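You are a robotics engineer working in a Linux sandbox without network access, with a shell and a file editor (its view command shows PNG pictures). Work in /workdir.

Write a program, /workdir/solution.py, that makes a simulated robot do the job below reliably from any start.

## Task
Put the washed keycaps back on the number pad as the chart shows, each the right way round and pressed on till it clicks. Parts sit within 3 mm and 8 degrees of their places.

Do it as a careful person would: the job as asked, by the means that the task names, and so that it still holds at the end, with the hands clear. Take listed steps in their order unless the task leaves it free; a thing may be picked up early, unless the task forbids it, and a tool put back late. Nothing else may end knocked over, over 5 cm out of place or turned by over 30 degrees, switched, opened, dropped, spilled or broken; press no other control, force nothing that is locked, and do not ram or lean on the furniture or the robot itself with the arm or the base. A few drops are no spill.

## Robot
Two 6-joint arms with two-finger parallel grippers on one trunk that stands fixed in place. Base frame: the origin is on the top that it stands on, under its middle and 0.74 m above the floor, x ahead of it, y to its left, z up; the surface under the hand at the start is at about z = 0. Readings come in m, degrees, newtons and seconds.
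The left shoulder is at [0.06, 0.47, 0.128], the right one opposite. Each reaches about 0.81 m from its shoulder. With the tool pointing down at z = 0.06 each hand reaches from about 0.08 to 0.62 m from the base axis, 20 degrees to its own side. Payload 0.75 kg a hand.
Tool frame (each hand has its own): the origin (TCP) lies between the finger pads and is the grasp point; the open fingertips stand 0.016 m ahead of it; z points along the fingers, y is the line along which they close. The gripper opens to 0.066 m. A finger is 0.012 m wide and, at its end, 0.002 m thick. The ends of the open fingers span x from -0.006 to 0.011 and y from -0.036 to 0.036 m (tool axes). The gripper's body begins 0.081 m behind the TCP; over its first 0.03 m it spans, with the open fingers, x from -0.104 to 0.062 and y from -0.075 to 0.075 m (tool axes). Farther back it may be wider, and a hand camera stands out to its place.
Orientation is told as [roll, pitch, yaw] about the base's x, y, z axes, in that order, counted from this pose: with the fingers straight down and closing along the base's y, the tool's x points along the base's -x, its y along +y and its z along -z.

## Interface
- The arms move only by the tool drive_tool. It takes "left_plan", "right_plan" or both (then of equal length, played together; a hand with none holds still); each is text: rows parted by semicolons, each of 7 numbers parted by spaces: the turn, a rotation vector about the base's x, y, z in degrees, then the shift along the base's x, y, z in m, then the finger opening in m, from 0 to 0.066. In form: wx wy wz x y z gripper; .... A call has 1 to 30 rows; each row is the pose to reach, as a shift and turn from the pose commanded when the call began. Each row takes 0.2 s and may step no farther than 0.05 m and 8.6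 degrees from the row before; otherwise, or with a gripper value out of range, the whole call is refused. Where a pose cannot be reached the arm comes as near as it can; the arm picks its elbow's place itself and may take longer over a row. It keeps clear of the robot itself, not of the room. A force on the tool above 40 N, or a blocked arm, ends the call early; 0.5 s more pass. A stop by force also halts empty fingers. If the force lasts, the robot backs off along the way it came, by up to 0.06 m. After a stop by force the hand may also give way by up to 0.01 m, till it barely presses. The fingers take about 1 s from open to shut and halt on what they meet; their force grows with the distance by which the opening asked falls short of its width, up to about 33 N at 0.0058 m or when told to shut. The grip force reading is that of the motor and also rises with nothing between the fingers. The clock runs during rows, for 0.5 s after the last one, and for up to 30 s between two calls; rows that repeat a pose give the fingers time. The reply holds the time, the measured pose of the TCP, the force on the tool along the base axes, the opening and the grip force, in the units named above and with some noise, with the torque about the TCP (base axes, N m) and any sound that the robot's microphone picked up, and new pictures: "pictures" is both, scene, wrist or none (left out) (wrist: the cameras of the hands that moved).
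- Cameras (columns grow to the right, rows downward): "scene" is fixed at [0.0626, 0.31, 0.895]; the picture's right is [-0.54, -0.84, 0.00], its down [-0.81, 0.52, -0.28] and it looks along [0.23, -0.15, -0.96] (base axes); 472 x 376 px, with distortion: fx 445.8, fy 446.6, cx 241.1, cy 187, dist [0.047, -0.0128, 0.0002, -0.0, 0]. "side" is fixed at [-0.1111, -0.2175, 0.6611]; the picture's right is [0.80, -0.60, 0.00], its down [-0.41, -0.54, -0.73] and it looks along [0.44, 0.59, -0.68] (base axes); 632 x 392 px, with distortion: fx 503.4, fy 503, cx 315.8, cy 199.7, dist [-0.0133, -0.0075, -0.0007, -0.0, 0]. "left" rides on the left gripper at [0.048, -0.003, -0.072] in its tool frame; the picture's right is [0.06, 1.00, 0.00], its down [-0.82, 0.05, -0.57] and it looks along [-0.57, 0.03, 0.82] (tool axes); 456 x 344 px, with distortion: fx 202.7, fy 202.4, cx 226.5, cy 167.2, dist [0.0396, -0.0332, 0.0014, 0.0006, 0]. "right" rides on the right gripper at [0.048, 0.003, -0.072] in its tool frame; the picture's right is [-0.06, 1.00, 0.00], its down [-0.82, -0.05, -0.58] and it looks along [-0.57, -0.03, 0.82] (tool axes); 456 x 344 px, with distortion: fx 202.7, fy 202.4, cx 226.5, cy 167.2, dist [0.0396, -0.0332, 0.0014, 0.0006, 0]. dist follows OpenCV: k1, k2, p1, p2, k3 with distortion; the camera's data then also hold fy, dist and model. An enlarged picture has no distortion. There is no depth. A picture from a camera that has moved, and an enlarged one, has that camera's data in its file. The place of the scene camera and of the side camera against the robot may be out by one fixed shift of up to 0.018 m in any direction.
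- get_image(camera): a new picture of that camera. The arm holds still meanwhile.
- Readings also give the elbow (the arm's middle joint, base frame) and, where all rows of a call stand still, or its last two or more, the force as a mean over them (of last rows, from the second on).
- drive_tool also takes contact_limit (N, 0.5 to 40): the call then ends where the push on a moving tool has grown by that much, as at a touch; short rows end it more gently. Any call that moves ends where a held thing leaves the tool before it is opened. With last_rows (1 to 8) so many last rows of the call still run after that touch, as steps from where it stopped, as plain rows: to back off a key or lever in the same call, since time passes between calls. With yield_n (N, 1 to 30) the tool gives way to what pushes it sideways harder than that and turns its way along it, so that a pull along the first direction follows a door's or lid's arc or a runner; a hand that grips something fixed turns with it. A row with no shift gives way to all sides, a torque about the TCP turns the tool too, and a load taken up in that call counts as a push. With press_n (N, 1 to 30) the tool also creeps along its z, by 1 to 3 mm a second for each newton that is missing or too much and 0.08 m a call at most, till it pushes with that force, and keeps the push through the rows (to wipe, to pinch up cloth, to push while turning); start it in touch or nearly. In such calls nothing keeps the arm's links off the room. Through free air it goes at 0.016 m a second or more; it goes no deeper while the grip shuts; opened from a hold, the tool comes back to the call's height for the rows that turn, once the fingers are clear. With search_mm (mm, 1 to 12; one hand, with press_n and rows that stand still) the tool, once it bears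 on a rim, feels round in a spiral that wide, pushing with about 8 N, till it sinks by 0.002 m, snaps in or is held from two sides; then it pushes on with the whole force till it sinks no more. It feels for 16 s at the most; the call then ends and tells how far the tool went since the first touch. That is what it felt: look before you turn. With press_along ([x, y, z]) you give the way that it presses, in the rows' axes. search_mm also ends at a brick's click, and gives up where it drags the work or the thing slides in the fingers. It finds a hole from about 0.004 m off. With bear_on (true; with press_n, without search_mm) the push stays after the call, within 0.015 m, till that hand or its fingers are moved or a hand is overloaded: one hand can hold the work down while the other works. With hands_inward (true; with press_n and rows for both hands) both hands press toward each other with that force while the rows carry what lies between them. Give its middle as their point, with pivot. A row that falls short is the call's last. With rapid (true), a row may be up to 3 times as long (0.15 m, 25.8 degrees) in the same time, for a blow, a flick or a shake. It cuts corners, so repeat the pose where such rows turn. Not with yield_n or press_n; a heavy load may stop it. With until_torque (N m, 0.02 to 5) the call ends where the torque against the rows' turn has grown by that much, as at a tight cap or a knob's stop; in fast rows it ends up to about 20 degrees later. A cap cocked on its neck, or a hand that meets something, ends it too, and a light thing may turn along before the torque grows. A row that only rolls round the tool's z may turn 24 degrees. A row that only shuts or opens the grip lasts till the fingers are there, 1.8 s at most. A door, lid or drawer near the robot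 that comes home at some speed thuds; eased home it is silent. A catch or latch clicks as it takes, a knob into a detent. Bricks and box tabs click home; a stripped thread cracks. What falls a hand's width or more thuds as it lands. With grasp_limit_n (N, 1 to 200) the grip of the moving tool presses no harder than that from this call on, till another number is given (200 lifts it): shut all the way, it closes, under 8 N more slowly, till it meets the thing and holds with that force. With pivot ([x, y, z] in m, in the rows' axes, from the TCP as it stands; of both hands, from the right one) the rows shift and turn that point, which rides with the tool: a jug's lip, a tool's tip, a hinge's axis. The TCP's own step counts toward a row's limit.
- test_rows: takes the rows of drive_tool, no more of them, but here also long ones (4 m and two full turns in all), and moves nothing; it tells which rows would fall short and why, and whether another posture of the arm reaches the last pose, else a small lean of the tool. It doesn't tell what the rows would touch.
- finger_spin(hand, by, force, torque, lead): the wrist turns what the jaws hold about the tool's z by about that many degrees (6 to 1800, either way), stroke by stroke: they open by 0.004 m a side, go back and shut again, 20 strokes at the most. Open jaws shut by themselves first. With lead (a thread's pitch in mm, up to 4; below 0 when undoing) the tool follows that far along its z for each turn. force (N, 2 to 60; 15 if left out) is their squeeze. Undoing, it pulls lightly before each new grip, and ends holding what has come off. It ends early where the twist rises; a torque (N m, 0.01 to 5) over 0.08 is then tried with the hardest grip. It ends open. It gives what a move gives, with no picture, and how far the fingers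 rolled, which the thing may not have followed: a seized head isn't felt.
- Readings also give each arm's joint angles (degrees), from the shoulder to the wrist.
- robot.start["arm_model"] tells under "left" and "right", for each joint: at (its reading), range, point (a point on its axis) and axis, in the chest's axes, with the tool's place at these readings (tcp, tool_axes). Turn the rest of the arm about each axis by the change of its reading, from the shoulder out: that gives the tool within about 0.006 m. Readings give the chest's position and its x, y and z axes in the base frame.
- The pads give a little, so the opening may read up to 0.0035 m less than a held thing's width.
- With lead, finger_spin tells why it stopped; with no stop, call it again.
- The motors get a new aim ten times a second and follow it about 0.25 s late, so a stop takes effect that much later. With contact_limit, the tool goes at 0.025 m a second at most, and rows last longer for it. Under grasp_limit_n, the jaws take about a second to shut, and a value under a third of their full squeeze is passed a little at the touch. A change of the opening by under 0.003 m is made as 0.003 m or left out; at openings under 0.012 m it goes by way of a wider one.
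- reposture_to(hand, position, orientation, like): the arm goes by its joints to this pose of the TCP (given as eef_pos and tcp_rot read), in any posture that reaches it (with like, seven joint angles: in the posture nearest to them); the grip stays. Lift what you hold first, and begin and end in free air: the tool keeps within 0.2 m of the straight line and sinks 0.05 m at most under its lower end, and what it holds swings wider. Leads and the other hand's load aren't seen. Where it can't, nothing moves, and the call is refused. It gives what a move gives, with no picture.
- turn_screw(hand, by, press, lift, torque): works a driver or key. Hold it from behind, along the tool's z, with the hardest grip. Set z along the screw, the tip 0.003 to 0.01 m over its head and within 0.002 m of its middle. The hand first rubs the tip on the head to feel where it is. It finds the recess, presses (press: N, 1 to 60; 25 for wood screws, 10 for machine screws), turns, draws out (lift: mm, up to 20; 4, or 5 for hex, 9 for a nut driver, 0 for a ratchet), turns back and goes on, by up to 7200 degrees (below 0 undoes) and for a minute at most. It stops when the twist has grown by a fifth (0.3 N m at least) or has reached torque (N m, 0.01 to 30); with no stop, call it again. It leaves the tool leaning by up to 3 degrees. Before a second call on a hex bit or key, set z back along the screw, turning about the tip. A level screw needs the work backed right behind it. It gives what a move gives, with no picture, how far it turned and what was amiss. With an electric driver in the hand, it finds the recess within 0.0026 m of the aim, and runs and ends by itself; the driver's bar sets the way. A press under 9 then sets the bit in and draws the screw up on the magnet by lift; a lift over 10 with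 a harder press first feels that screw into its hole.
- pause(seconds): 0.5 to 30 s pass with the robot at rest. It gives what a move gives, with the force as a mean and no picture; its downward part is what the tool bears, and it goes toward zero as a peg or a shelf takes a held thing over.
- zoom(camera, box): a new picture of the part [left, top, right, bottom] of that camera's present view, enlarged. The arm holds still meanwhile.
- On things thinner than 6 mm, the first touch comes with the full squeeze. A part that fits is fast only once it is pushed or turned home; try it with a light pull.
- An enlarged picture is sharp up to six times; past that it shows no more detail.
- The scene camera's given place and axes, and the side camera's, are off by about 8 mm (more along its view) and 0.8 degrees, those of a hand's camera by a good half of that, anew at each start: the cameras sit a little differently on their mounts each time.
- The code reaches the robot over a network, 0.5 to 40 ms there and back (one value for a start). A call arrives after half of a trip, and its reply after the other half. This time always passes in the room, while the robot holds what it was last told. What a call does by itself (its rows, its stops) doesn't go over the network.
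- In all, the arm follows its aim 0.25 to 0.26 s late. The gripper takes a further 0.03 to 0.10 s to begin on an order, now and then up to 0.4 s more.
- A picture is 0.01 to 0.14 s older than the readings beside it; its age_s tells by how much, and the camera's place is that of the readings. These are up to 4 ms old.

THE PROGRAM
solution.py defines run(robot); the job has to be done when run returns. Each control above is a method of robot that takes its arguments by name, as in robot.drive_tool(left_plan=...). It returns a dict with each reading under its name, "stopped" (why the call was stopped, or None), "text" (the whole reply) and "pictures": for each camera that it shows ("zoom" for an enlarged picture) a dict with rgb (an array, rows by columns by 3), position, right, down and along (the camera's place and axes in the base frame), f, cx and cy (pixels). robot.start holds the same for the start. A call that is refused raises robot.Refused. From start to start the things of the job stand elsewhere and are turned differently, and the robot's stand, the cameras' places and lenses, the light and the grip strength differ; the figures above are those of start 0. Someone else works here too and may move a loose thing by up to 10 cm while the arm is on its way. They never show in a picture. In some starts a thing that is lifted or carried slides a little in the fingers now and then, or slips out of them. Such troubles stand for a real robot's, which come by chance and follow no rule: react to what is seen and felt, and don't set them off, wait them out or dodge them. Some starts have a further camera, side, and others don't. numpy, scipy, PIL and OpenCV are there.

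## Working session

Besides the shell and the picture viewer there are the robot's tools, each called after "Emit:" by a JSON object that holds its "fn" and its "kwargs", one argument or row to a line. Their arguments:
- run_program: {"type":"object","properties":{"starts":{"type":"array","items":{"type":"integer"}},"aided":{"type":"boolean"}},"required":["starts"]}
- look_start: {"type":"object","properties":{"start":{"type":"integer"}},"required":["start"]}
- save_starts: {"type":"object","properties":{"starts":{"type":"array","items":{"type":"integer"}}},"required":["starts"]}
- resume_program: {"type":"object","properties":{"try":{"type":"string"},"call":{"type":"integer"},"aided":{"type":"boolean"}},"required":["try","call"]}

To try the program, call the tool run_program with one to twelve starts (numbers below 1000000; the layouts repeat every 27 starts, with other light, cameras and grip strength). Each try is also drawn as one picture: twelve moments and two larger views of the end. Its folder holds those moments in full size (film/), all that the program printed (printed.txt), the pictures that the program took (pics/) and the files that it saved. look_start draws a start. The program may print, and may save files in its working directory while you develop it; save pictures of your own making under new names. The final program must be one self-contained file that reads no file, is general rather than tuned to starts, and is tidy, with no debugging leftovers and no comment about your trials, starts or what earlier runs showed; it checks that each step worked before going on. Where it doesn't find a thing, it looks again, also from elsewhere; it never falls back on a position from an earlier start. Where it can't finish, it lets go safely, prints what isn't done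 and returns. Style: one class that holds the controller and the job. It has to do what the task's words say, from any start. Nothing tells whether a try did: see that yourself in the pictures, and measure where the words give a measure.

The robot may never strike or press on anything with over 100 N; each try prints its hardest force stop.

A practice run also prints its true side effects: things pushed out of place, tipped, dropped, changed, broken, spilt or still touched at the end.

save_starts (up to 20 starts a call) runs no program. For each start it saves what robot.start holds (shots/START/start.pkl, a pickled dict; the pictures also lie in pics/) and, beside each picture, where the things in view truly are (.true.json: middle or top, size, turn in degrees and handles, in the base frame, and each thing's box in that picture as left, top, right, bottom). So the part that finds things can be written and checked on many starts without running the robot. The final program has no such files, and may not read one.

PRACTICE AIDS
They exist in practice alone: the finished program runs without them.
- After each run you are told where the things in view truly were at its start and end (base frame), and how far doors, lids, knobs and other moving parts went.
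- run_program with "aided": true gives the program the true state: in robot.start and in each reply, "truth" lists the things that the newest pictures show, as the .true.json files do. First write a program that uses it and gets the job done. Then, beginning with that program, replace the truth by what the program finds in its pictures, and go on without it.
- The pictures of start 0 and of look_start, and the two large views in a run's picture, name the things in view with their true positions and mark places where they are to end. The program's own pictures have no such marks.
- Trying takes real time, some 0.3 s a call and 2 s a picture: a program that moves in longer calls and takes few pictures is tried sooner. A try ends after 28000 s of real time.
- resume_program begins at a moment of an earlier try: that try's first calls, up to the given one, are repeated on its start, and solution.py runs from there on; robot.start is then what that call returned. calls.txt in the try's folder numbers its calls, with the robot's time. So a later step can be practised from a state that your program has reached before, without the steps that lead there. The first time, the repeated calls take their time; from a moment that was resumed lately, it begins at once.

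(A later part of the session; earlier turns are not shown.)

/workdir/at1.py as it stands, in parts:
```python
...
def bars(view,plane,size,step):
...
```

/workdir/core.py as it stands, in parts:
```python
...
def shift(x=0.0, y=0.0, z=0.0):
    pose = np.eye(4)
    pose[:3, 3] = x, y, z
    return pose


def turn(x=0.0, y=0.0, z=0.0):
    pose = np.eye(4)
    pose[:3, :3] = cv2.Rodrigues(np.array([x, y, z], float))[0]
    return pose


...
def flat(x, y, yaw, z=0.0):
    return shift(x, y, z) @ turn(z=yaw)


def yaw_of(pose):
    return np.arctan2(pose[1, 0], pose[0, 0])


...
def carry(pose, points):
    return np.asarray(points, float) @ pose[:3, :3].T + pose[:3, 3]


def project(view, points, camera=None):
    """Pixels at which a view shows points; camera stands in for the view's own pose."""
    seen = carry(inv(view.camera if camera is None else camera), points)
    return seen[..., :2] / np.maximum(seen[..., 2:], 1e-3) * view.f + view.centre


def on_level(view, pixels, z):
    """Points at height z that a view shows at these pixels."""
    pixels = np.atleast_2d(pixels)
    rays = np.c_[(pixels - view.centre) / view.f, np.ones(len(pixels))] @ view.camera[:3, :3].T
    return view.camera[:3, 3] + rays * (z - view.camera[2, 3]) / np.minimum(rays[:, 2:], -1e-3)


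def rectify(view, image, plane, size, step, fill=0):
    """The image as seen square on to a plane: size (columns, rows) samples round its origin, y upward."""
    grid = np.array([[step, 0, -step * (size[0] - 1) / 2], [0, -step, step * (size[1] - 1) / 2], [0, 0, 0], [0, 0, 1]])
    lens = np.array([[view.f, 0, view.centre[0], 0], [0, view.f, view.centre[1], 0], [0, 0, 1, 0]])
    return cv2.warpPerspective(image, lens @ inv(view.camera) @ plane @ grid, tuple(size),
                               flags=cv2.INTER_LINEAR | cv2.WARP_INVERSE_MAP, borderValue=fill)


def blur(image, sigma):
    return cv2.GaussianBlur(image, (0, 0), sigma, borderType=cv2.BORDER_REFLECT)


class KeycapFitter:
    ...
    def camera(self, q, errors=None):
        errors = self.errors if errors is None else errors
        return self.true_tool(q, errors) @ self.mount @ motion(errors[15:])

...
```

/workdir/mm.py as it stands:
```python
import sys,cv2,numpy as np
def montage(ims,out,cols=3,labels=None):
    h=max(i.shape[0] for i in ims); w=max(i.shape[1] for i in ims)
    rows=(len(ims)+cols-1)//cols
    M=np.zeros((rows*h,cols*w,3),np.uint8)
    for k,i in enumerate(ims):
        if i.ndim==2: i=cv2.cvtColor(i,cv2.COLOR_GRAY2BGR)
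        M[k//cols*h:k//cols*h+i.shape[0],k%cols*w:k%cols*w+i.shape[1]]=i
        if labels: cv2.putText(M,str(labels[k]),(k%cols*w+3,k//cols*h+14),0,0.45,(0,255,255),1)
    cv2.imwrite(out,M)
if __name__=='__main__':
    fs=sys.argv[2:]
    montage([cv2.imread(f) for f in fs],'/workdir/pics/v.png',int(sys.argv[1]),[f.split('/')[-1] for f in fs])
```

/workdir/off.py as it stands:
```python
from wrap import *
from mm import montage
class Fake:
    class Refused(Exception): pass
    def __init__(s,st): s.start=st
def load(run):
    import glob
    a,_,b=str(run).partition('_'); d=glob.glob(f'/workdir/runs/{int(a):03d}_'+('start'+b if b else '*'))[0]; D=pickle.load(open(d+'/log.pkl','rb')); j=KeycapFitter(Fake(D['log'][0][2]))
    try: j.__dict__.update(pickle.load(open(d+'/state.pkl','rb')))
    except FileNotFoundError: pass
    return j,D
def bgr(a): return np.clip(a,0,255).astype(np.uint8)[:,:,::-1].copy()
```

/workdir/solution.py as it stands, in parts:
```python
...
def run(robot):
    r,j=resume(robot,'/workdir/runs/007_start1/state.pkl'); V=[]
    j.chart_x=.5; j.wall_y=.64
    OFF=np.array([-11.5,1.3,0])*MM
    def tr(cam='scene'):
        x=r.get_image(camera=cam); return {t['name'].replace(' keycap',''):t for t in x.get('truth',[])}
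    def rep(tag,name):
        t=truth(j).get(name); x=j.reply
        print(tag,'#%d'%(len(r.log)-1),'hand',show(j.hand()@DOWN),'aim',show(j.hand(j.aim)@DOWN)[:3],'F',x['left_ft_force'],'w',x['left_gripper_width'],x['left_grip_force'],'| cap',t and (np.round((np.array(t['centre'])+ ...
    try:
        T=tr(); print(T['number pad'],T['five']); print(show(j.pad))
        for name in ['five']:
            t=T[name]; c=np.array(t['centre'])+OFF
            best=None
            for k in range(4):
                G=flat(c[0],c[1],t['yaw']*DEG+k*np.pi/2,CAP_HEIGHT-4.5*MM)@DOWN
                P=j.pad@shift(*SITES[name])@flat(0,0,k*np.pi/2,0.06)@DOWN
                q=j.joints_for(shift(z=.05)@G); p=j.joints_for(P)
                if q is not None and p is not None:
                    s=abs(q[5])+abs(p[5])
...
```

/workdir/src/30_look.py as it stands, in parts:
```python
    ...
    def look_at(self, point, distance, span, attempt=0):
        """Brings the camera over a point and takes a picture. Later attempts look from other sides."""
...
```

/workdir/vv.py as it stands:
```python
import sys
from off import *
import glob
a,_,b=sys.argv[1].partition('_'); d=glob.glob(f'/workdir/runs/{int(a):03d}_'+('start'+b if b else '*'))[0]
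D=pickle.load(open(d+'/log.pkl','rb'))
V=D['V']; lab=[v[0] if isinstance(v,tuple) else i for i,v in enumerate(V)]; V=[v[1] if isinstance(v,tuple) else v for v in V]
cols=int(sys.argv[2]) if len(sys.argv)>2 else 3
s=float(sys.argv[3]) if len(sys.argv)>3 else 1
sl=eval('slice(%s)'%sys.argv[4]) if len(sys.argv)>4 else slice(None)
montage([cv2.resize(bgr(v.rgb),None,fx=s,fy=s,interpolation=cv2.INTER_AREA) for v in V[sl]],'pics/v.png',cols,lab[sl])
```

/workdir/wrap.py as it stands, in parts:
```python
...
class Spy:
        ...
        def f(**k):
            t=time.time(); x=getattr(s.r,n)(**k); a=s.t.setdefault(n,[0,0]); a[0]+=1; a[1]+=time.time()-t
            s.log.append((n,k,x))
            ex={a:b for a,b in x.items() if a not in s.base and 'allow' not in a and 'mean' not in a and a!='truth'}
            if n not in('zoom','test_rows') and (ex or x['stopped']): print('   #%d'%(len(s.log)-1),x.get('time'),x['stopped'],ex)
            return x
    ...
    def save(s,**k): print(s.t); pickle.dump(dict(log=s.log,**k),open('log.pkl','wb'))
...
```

```bash
cd /workdir && cat > at3.py <<'EOF'
from off import *
j,D=load('7')
T={t['name'].replace(' keycap',''):t for t in D['log'][0][2]['truth']}
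R=pickle.load(open('at1.pkl','rb')); ims=[];offs=[]
for n,L in R.items():
    if n in T:
        o=np.mean([carry(inv(P),T[n]['centre']) for v,P in L],0)/MM; print(n,o,T[n]['size'])
        if CHART[n][2:]==(1,1): offs.append(o)
print(np.mean(offs,0))
for n in ['five','eight','star','enter','zero']:
    for v,P in R[n]:
        w,d=CHART[n][2:]; C=P@shift(y=4.8*MM+(d-1)*PITCH/2)
        im=bgr(v.rgb); im=cv2.resize(im,None,fx=2,fy=2,interpolation=cv2.INTER_CUBIC)
        for h,z,col in((9*MM,-CAP_HEIGHT,(0,0,255)),(6.5*MM,0,(255,0,0))):
            pts=np.array([[a*(h+(w-1)*PITCH/2),b*(h+(d-1)*PITCH/2),z] for a,b in((1,1),(1,-1),(-1,-1),(-1,1))])
            px=project(v,carry(C,pts))*2+.5
            cv2.polylines(im,[(px*16).astype(np.int32)],True,col,1,cv2.LINE_AA,4)
        c=(project(v,C[:3,3])*2).astype(int); im=cv2.getRectSubPix(im,(520,520),(float(c[0]),float(c[1])))
        ims.append(im)
montage([ims[i*3+k] for k in range(3) for i in range(5)],'pics/v.png',5)
EOF
python3 at3.py
```

```text
minus [-0.05  4.82 -5.8 ] [0.018, 0.018, 0.012]
two [ 0.29  4.59 -5.8 ] [0.018, 0.018, 0.012]
seven [-0.58  5.85 -5.8 ] [0.018, 0.018, 0.012]
star [-0.15  5.01 -5.8 ] [0.018, 0.018, 0.012]
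three [-0.5   5.28 -5.8 ] [0.018, 0.018, 0.012]
six [ 0.19  5.69 -5.8 ] [0.018, 0.018, 0.012]
five [ 0.66  4.81 -5.8 ] [0.018, 0.018, 0.012]
plus [-0.29 14.42 -5.8 ] [0.018, 0.037, 0.012]
enter [-0.12 14.26 -5.8 ] [0.018, 0.037, 0.012]
slash [-0.32  4.82 -5.8 ] [0.018, 0.018, 0.012]
one [-0.14  1.71 -5.8 ] [0.018, 0.018, 0.012]
four [ 0.    5.68 -5.8 ] [0.018, 0.018, 0.012]
eight [ 0.55  4.46 -5.8 ] [0.018, 0.018, 0.012]
nine [-0.51  4.58 -5.8 ] [0.018, 0.018, 0.012]
[-0.05  4.77 -5.8 ]
```

View /workdir/pics/v.png

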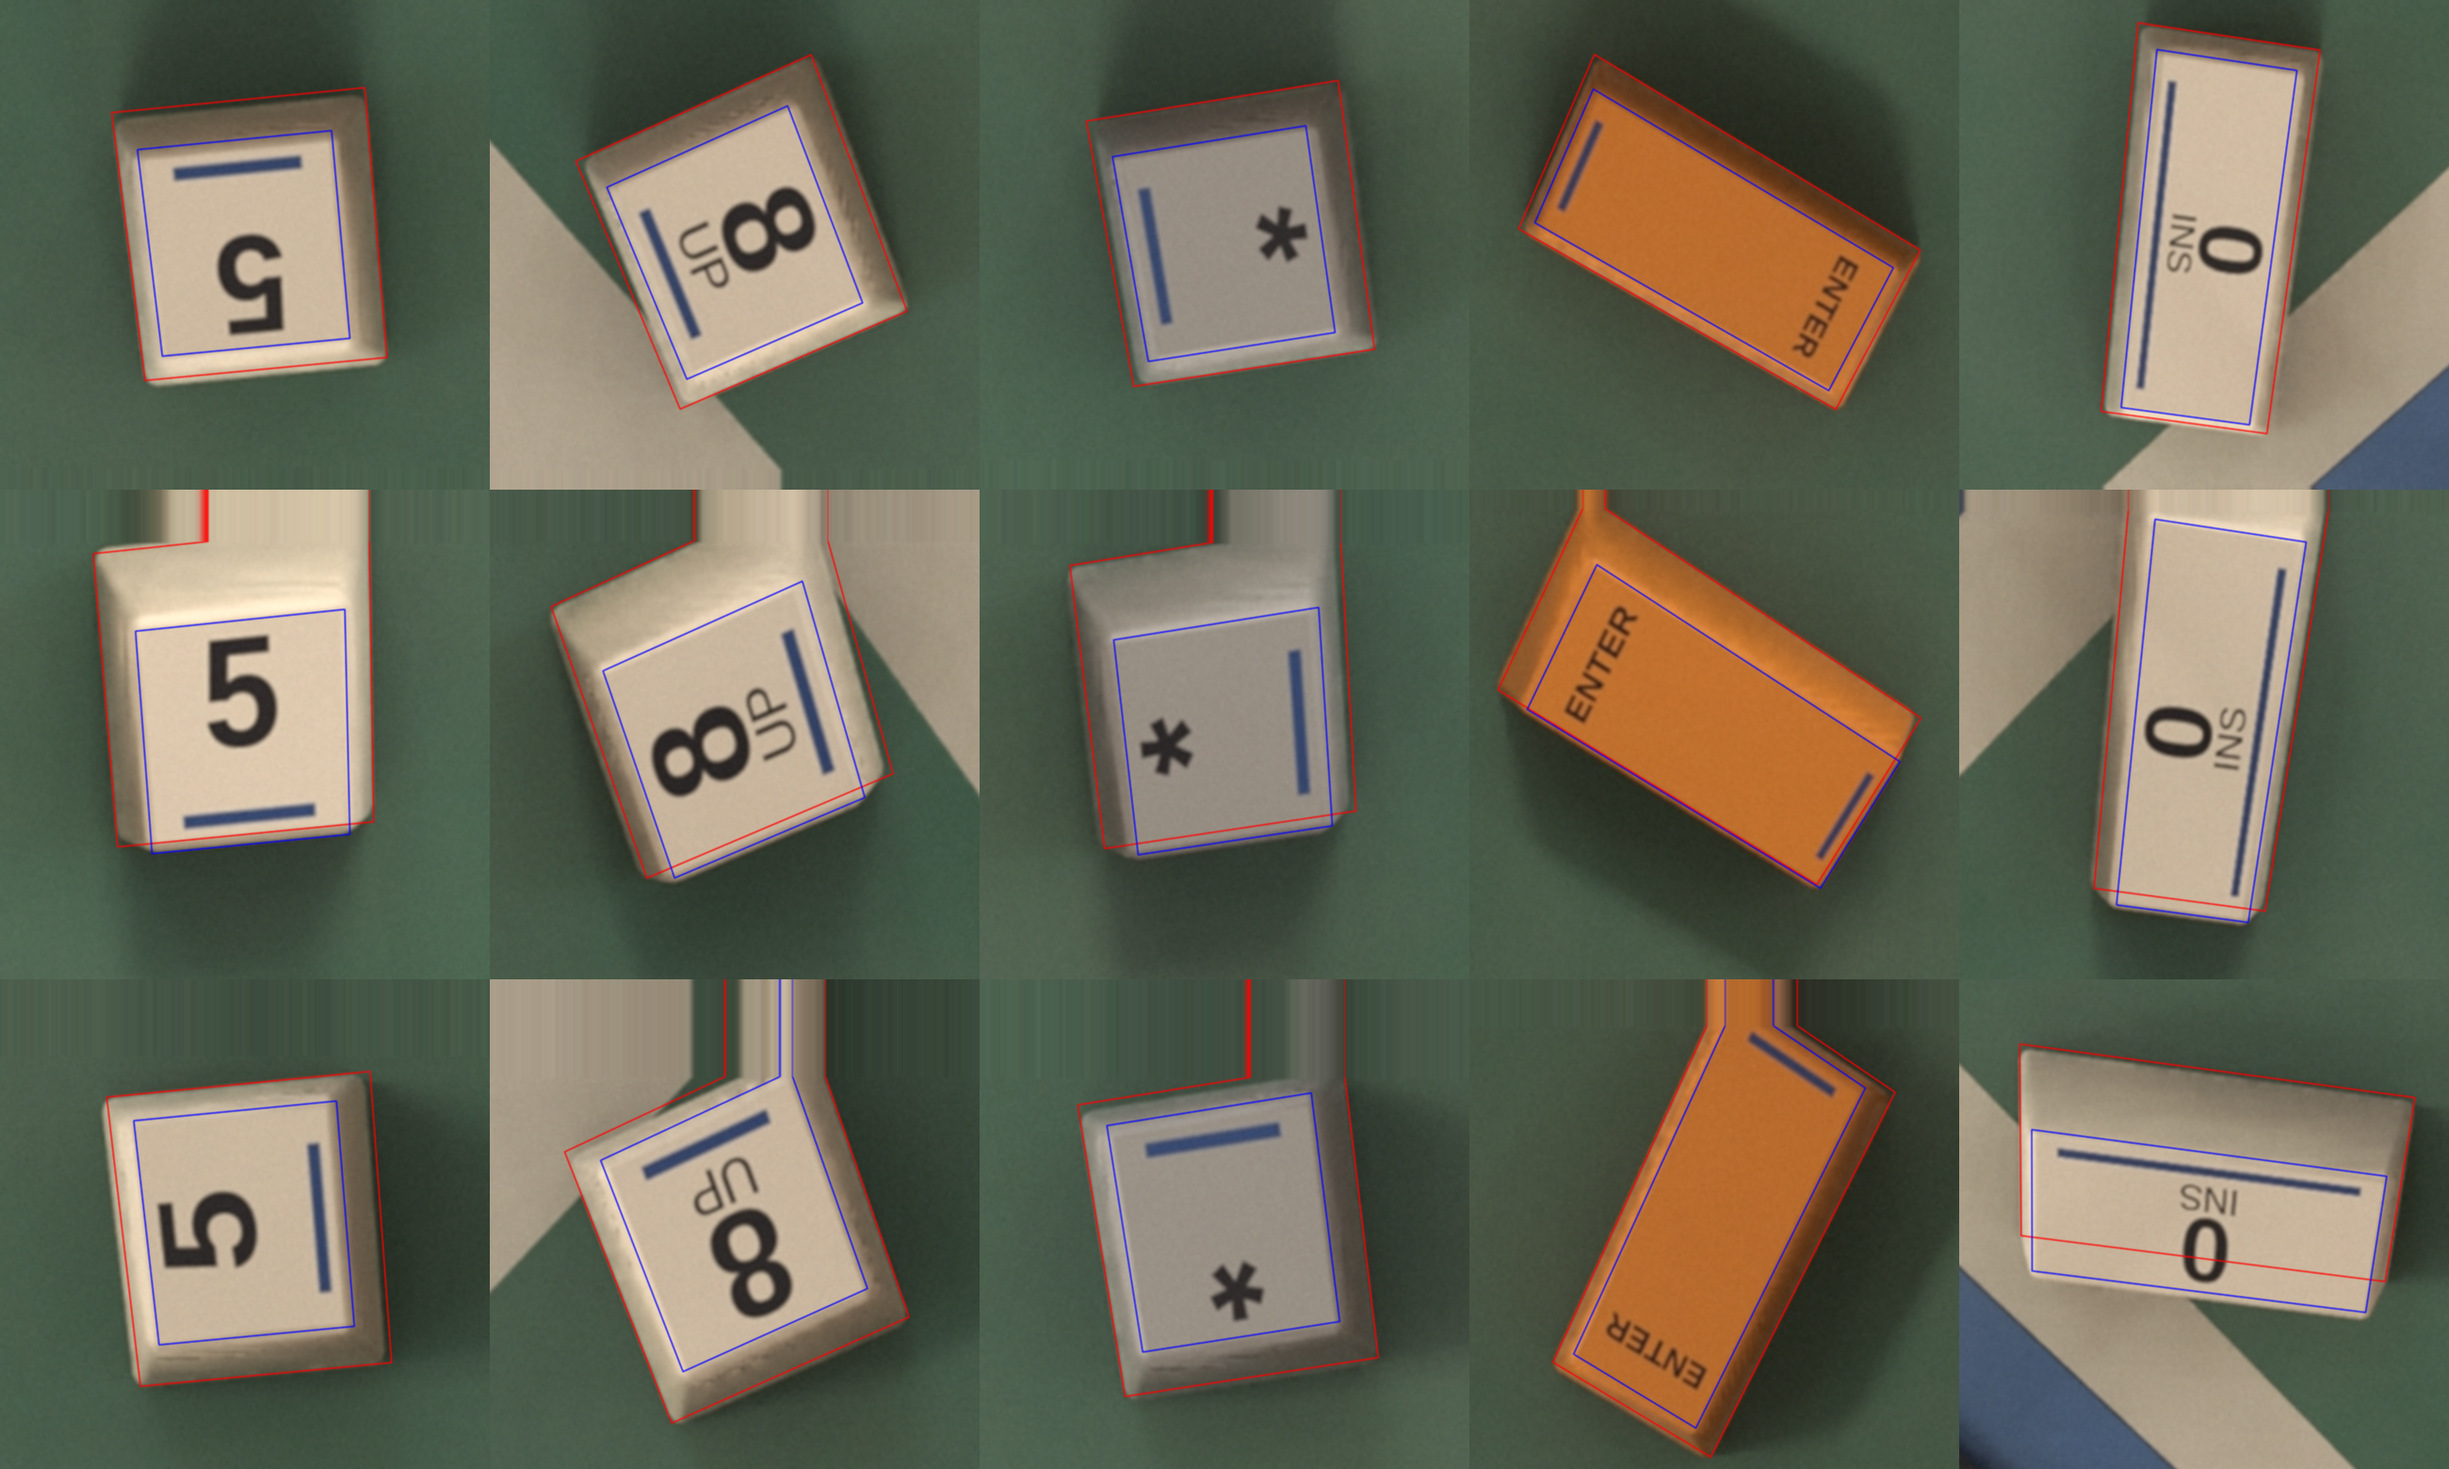

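```bash
cd /workdir && cat > at4.py <<'EOF'
from off import *
R=pickle.load(open('at1.pkl','rb')); E={k:[] for k in range(4)}
for n,L in R.items():
    yaws=[yaw_of(P) for v,P in L]
    for v,P in L:
        if abs(yaw_of(P)-np.median(yaws))>1: P=P@turn(z=np.pi)
        if n in('two','nine','minus','seven','slash','star','plus'): continue
        w,d=CHART[n][2:]; C=P@shift(y=5.1*MM+(d-1)*PITCH/2,z=-CAP_HEIGHT)
        for k in range(4):
            h=9*MM+((d if k%2==0 else w)-1)*PITCH/2
            F=C@turn(z=k*np.pi/2)@shift(y=h)
            cam=carry(inv(F),v.camera[:3,3])
            if cam[1]/cam[2]<-0.05: continue
            im=rectify(v,v.rgb,F,(200,61),.05*MM)
            if im.min()==0: continue
            p=(im[...,0]-.82*im[...,1]).mean(1); a,b=p[15:20].mean(),p[37:40].mean(); p=(p-a)/(b-a)
            i=15+np.argmax(p[15:]>.5); x=i-1+(.5-p[i-1])/(p[i]-p[i-1])
            E[k].append((30-x)*.05)
for k in E: print(k,np.round(E[k],2),np.median(E[k]))
EOF
python3 at4.py
```

```text
0 [0.12 0.12 0.15 0.1  0.04 0.07 0.06 0.02] 0.08239707443863153
1 [ 0.07 -0.03  0.06 -0.    0.02  0.02 -0.02  0.02 -0.07  0.06  0.07 -0.02] 0.016391007602214815
2 [-0.08 -0.09 -0.07 -0.12 -0.09 -0.11 -0.09 -0.01 -0.02 -0.11 -0.09 -0.19] -0.09094519019126893
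3 [-0.03  0.02  0.05 -0.03 -0.05 -0.03 -0.04 -0.02 -0.02] -0.025881677865982056
```

```bash
cd /workdir && sed -i 's/OFF=np.array(\[-11.5,1.3,0\])\*MM/OFF=np.zeros(3)/' solution.py && python3 - <<'EOF'
s=open('/workdir/solution.py').read()
s=s.replace("        for name in ['five']:","""        p=np.r_[T['num']['centre'][:2],CAP_HEIGHT]
        for a in range(3):
            v=j.look_at(p,.17,.035,a)
            if v: V.append(v)
        for name in ['five']:""")
open('/workdir/solution.py','w').write(s)
EOF
```

```text
(no output)
```

Emit:
{"fn": "resume_program", "kwargs": {
  "try": "007_start1",
  "call": 53,
  "aided": true
}}

```text
start 1: the program crashed; ended at 65 s after 9 calls; force stops 0; side effects: none; picture: runs/010_start1/film.png
truly, at the start (base frame, m): number pad middle [0.305, 0.25, 0.011], turned -90.0 degrees; num keycap middle [0.106, 0.35, 0.006], turned 83.0 degrees; slash keycap middle [0.316, 0.352, 0.006], turned -143.0 degrees; star keycap middle [0.267, 0.133, 0.006], turned -124.0 degrees; minus keycap middle [0.169, 0.231, 0.006], turned -86.0 degrees; seven keycap middle [0.184, 0.171, 0.006], turned 46.0 degrees; eight keycap middle [0.199, 0.27, 0.006], turned -110.0 degrees; nine keycap middle [0.144, 0.278, 0.006], turned -114.0 degrees; plus keycap middle [0.449, 0.233, 0.006], turned 57.0 degrees; four keycap middle [0.243, 0.422, 0.006], turned 80.0 degrees; five keycap middle [0.369, 0.083, 0.006], turned 143.0 degrees; six keycap middle [0.321, 0.141, 0.006], turned 97.0 degrees; one keycap middle [0.268, 0.355, 0.006], turned -62.0 degrees; two keycap middle [0.096, 0.138, 0.006], turned -164.0 degrees; three keycap middle [0.284, 0.177, 0.006], turned 12.0 degrees; enter keycap middle [0.409,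 0.33, 0.006], turned -161.0 degrees
truly, at the end (base frame, m): number pad middle [0.305, 0.25, 0.011], turned -90.0 degrees; num keycap middle [0.106, 0.35, 0.006], turned 83.0 degrees; slash keycap middle [0.316, 0.352, 0.006], turned -143.0 degrees; star keycap middle [0.267, 0.133, 0.006], turned -124.0 degrees; minus keycap middle [0.169, 0.231, 0.006], turned -86.0 degrees; seven keycap middle [0.184, 0.171, 0.006], turned 46.0 degrees; eight keycap middle [0.199, 0.27, 0.006], turned -110.0 degrees; nine keycap middle [0.144, 0.278, 0.006], turned -114.0 degrees; plus keycap middle [0.449, 0.233, 0.006], turned 57.0 degrees; four keycap middle [0.243, 0.422, 0.006], turned 80.0 degrees; five keycap middle [0.369, 0.083, 0.006], turned 143.0 degrees; six keycap middle [0.321, 0.141, 0.006], turned 97.0 degrees; one keycap middle [0.268, 0.355, 0.006], turned -62.0 degrees; two keycap middle [0.096, 0.138, 0.006], turned -164.0 degrees; three keycap middle [0.284, 0.177, 0.006], turned 12.0 degrees; enter keycap middle [0.409, 0.33, 0.006], turned -161.0 degrees
   #1 None None {'taken': ''}
{'name': 'number pad', 'centre': [0.305, 0.25, 0.011], 'size': [0.094, 0.124, 0.021], 'yaw': -90.0, 'tilt': 0, 'foot_top_z': [0.0, 0.021]} {'name': 'five keycap', 'centre': [0.369, 0.083, 0.006], 'size': [0.018, 0.018, 0.012], 'yaw': 143.0, 'tilt': 0, 'foot_top_z': [0.0, 0.012]}
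[299.11 249.83   0.     0.     0.   -89.85]
   #9 64.6 None {'left hand out of reach, approached as far as the arm can': "row 3 (row 3: the arm would meet the robot's body; short by 0.007 m and 7.0 degrees)"}
{'get_image': [1, 0.7448451519012451], 'test_rows': [3, 0.6759898662567139], 'drive_tool': [3, 5.3453850746154785], 'zoom': [2, 1.6765568256378174]}
Traceback (most recent call last):
  File "solution.py", line 16, in run
    v=j.look_at(p,.17,.035,a)
  File "/workdir/core.py", line 395, in look_at
    if q is not None and self.travel(q):
                         ~~~~~~~~~~~^^^
  File "/workdir/core.py", line 310, in travel
    self.glide(path, rest=2)
    ~~~~~~~~~~^^^^^^^^^^^^^^
  File "/workdir/core.py", line 276, in glide
    text = self.send(rows + rows[-1:] * rest)
  File "/workdir/core.py", line 252, in send
    raise RuntimeError('the arm was held up: ' + (self.reply['stopped'] or 'out of reach'))
RuntimeError: the arm was held up: out of reach
```

```bash
cd /workdir && python3 vv.py 10
```

```text
(no output)
```

View /workdir/pics/v.png

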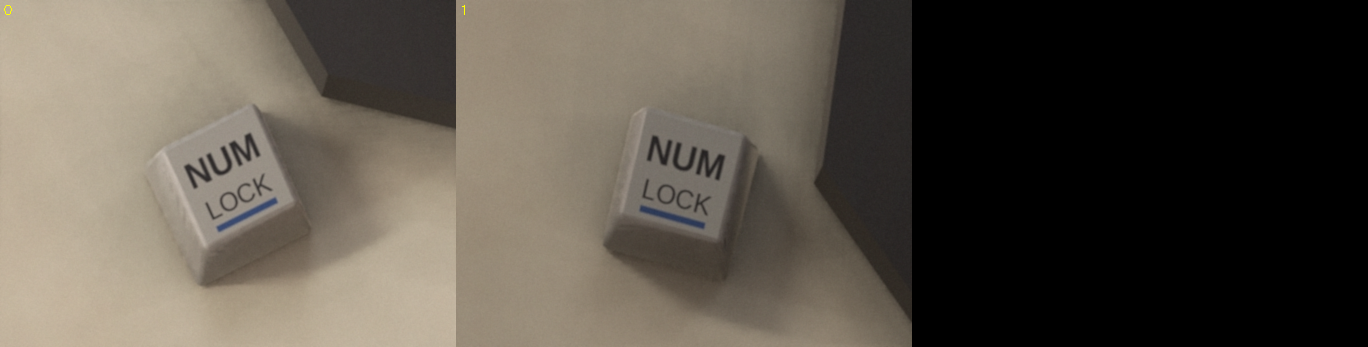

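```bash
cd /workdir && cat > at5.py <<'EOF'
from off import *
import base64,zlib,textwrap
exec(open('at1.py').read().split('R={}')[0])
V=V+[('num',v) for v in pickle.load(open('runs/010_start1/log.pkl','rb'))['V']]
ST=.05*MM; tiles={}; BL=[]
def ink(v,P,size):
    im=rectify(v,v.rgb[...,0].copy(),P,size,ST)
    bg=cv2.morphologyEx(blur(im,3),cv2.MORPH_CLOSE,np.ones((61,61),np.uint8))
    return 1-im/np.maximum(bg,1)
for n,v in V:
    c=on_level(v,np.array(v.rgb.shape[1::-1])/2,CAP_HEIGHT)[0]; pl=shift(*c)
    mu,a,L,s=max([x for x in bars(v,pl,(900,900),.1*MM) if x[2][1]<30*MM],key=lambda x:x[3])
    w,d=CHART[n][2:]
    opts=[pl@flat(*mu,a+f) for f in (0,np.pi)]
    P=max(opts,key=lambda P:np.maximum(ink(v,P@shift(y=7*MM+(d-1)*PITCH),(160,120))-.4,0).sum())
    for _ in range(3):
        W=int((10*MM+(w-1)*PITCH)/ST); k=ink(v,P,(W,100))[38:62]; k=np.maximum(k-.08,0)
        y,x=np.mgrid[:24,:W]; x=(x-(W-1)/2)*ST; y=(11.5-y)*ST
        mx,my=(k*x).sum()/k.sum(),(k*y).sum()/k.sum(); P=P@flat(mx,my,(k*x*y).sum()/(k*x*x).sum())
    k=ink(v,P,(W,100))[36:64]; top=np.median(k[13:15,40:-40])
    BL.append((n,k[:,40:-40].mean(1).sum()/top*.05,k[13:15].mean(0).sum()/top*.05,top))
    t=ink(v,P@shift(y=(5.19+1)*MM+(d-1)*PITCH),(240,210))
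    tiles.setdefault(n,[]).append(t)
for b in sorted(BL): print(b[0],np.array(b[1:]))
ims=[];A=[]
for n in CHART:
    t=np.mean(tiles[n],0); t/=0.81 if n not in('num','slash','star','minus','plus') else .74
    ims.append(np.clip(255-t*255,0,255).astype(np.uint8))
    m=cv2.dilate((t>.3).astype(np.uint8),np.ones((7,7)))
    A.append(np.clip(np.round(cv2.resize(t*m,(48,42),interpolation=cv2.INTER_AREA)*3),0,3).astype(np.uint8))
ims+=[ims[0]*0]+[cv2.resize(255-a*85,(240,210),interpolation=cv2.INTER_NEAREST) for a in A]
montage(ims,'pics/v.png',6)
A=np.array(A); import lzma,bz2
for nm,f in(('z',lambda b:zlib.compress(b,9)),('bz',bz2.compress),('lz',lzma.compress)): print(nm,len(f(A.tobytes())))
np.save('atlas.npy',A)
EOF
python3 at5.py
```

```text
dot [0.7  8.52 0.7 ]
dot [0.7  8.51 0.69]
dot [0.7  8.51 0.71]
eight [0.74 8.53 0.73]
eight [0.74 8.52 0.75]
eight [0.74 8.51 0.74]
enter [0.71 8.45 0.69]
enter [0.71 8.46 0.65]
enter [0.72 8.46 0.64]
five [0.71 8.5  0.74]
five [0.72 8.55 0.73]
five [0.72 8.55 0.73]
four [0.72 8.5  0.73]
four [0.72 8.5  0.75]
four [0.73 8.49 0.74]
minus [0.77 8.56 0.63]
minus [0.77 8.58 0.65]
minus [0.77 8.58 0.63]
nine [0.74 8.5  0.76]
nine [0.74 8.5  0.74]
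nine [0.74 8.5  0.75]
num [0.73 8.5  0.62]
num [0.74 8.51 0.62]
one [0.73 8.51 0.73]
one [0.73 8.52 0.73]
one [0.74 8.51 0.75]
plus [0.72 8.54 0.59]
plus [0.73 8.55 0.61]
plus [0.75 8.6  0.59]
seven [0.72 8.53 0.75]
seven [0.72 8.52 0.73]
seven [0.73 8.55 0.73]
six [0.71 8.51 0.74]
six [0.72 8.53 0.73]
six [0.72 8.51 0.73]
slash [0.74 8.51 0.62]
slash [0.74 8.54 0.64]
slash [0.75 8.56 0.62]
star [0.76 8.54 0.63]
star [0.76 8.59 0.65]
star [0.77 8.56 0.63]
three [0.73 8.53 0.73]
three [0.73 8.53 0.75]
three [0.74 8.54 0.73]
two [0.73 8.51 0.75]
two [0.73 8.51 0.72]
two [0.74 8.49 0.75]
zero [ 0.69 27.51  0.71]
zero [ 0.69 27.57  0.68]
zero [ 0.69 27.54  0.71]
z 2359
bz 2402
lz 2028
```

View /workdir/pics/v.png

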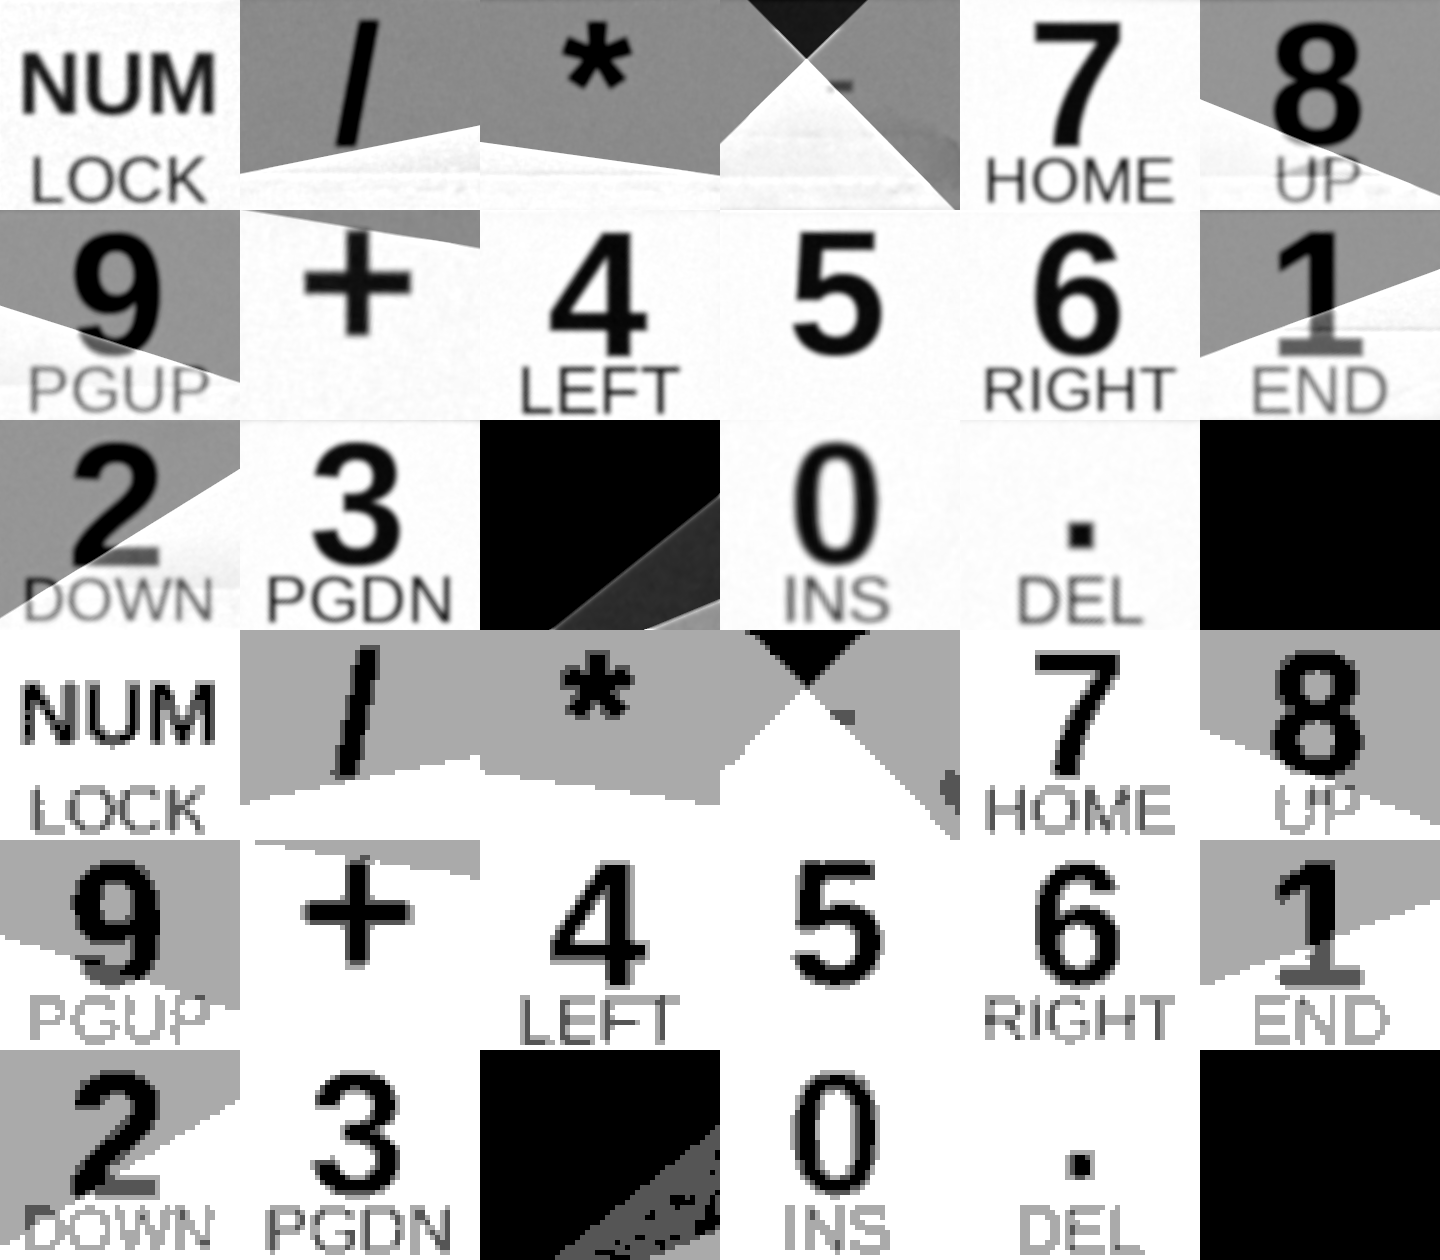

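```bash
cd /workdir && python3 - <<'EOF'
s=open('at5.py').read()
s=s.replace("return 1-im/np.maximum(bg,1)","return np.where(cv2.erode(im,np.ones((5,5)))>0,1-im/np.maximum(bg,1),np.nan)")
s=s.replace("P=max(opts,key=lambda P:np.maximum(ink(v,P@shift(y=7*MM+(d-1)*PITCH),(160,120))-.4,0).sum())","Y={t['name'].split()[0]:t['yaw'] for t in D['log'][0][2]['truth']}|dict(zero=-139,dot=12); P=max(opts,key=lambda P:np.cos(yaw_of(P)-Y[n]*DEG))")
s=s.replace("np.mean(tiles[n],0)","np.nanmean(tiles[n],0)").replace("*3),0,3)","*5),0,5)").replace("a*85","a*51").replace("for b in sorted(BL): print(b[0],np.array(b[1:]))","")
open('at5.py','w').write(s)
EOF
python3 at5.py
```

```text
z 2651
bz 2389
lz 2308
```

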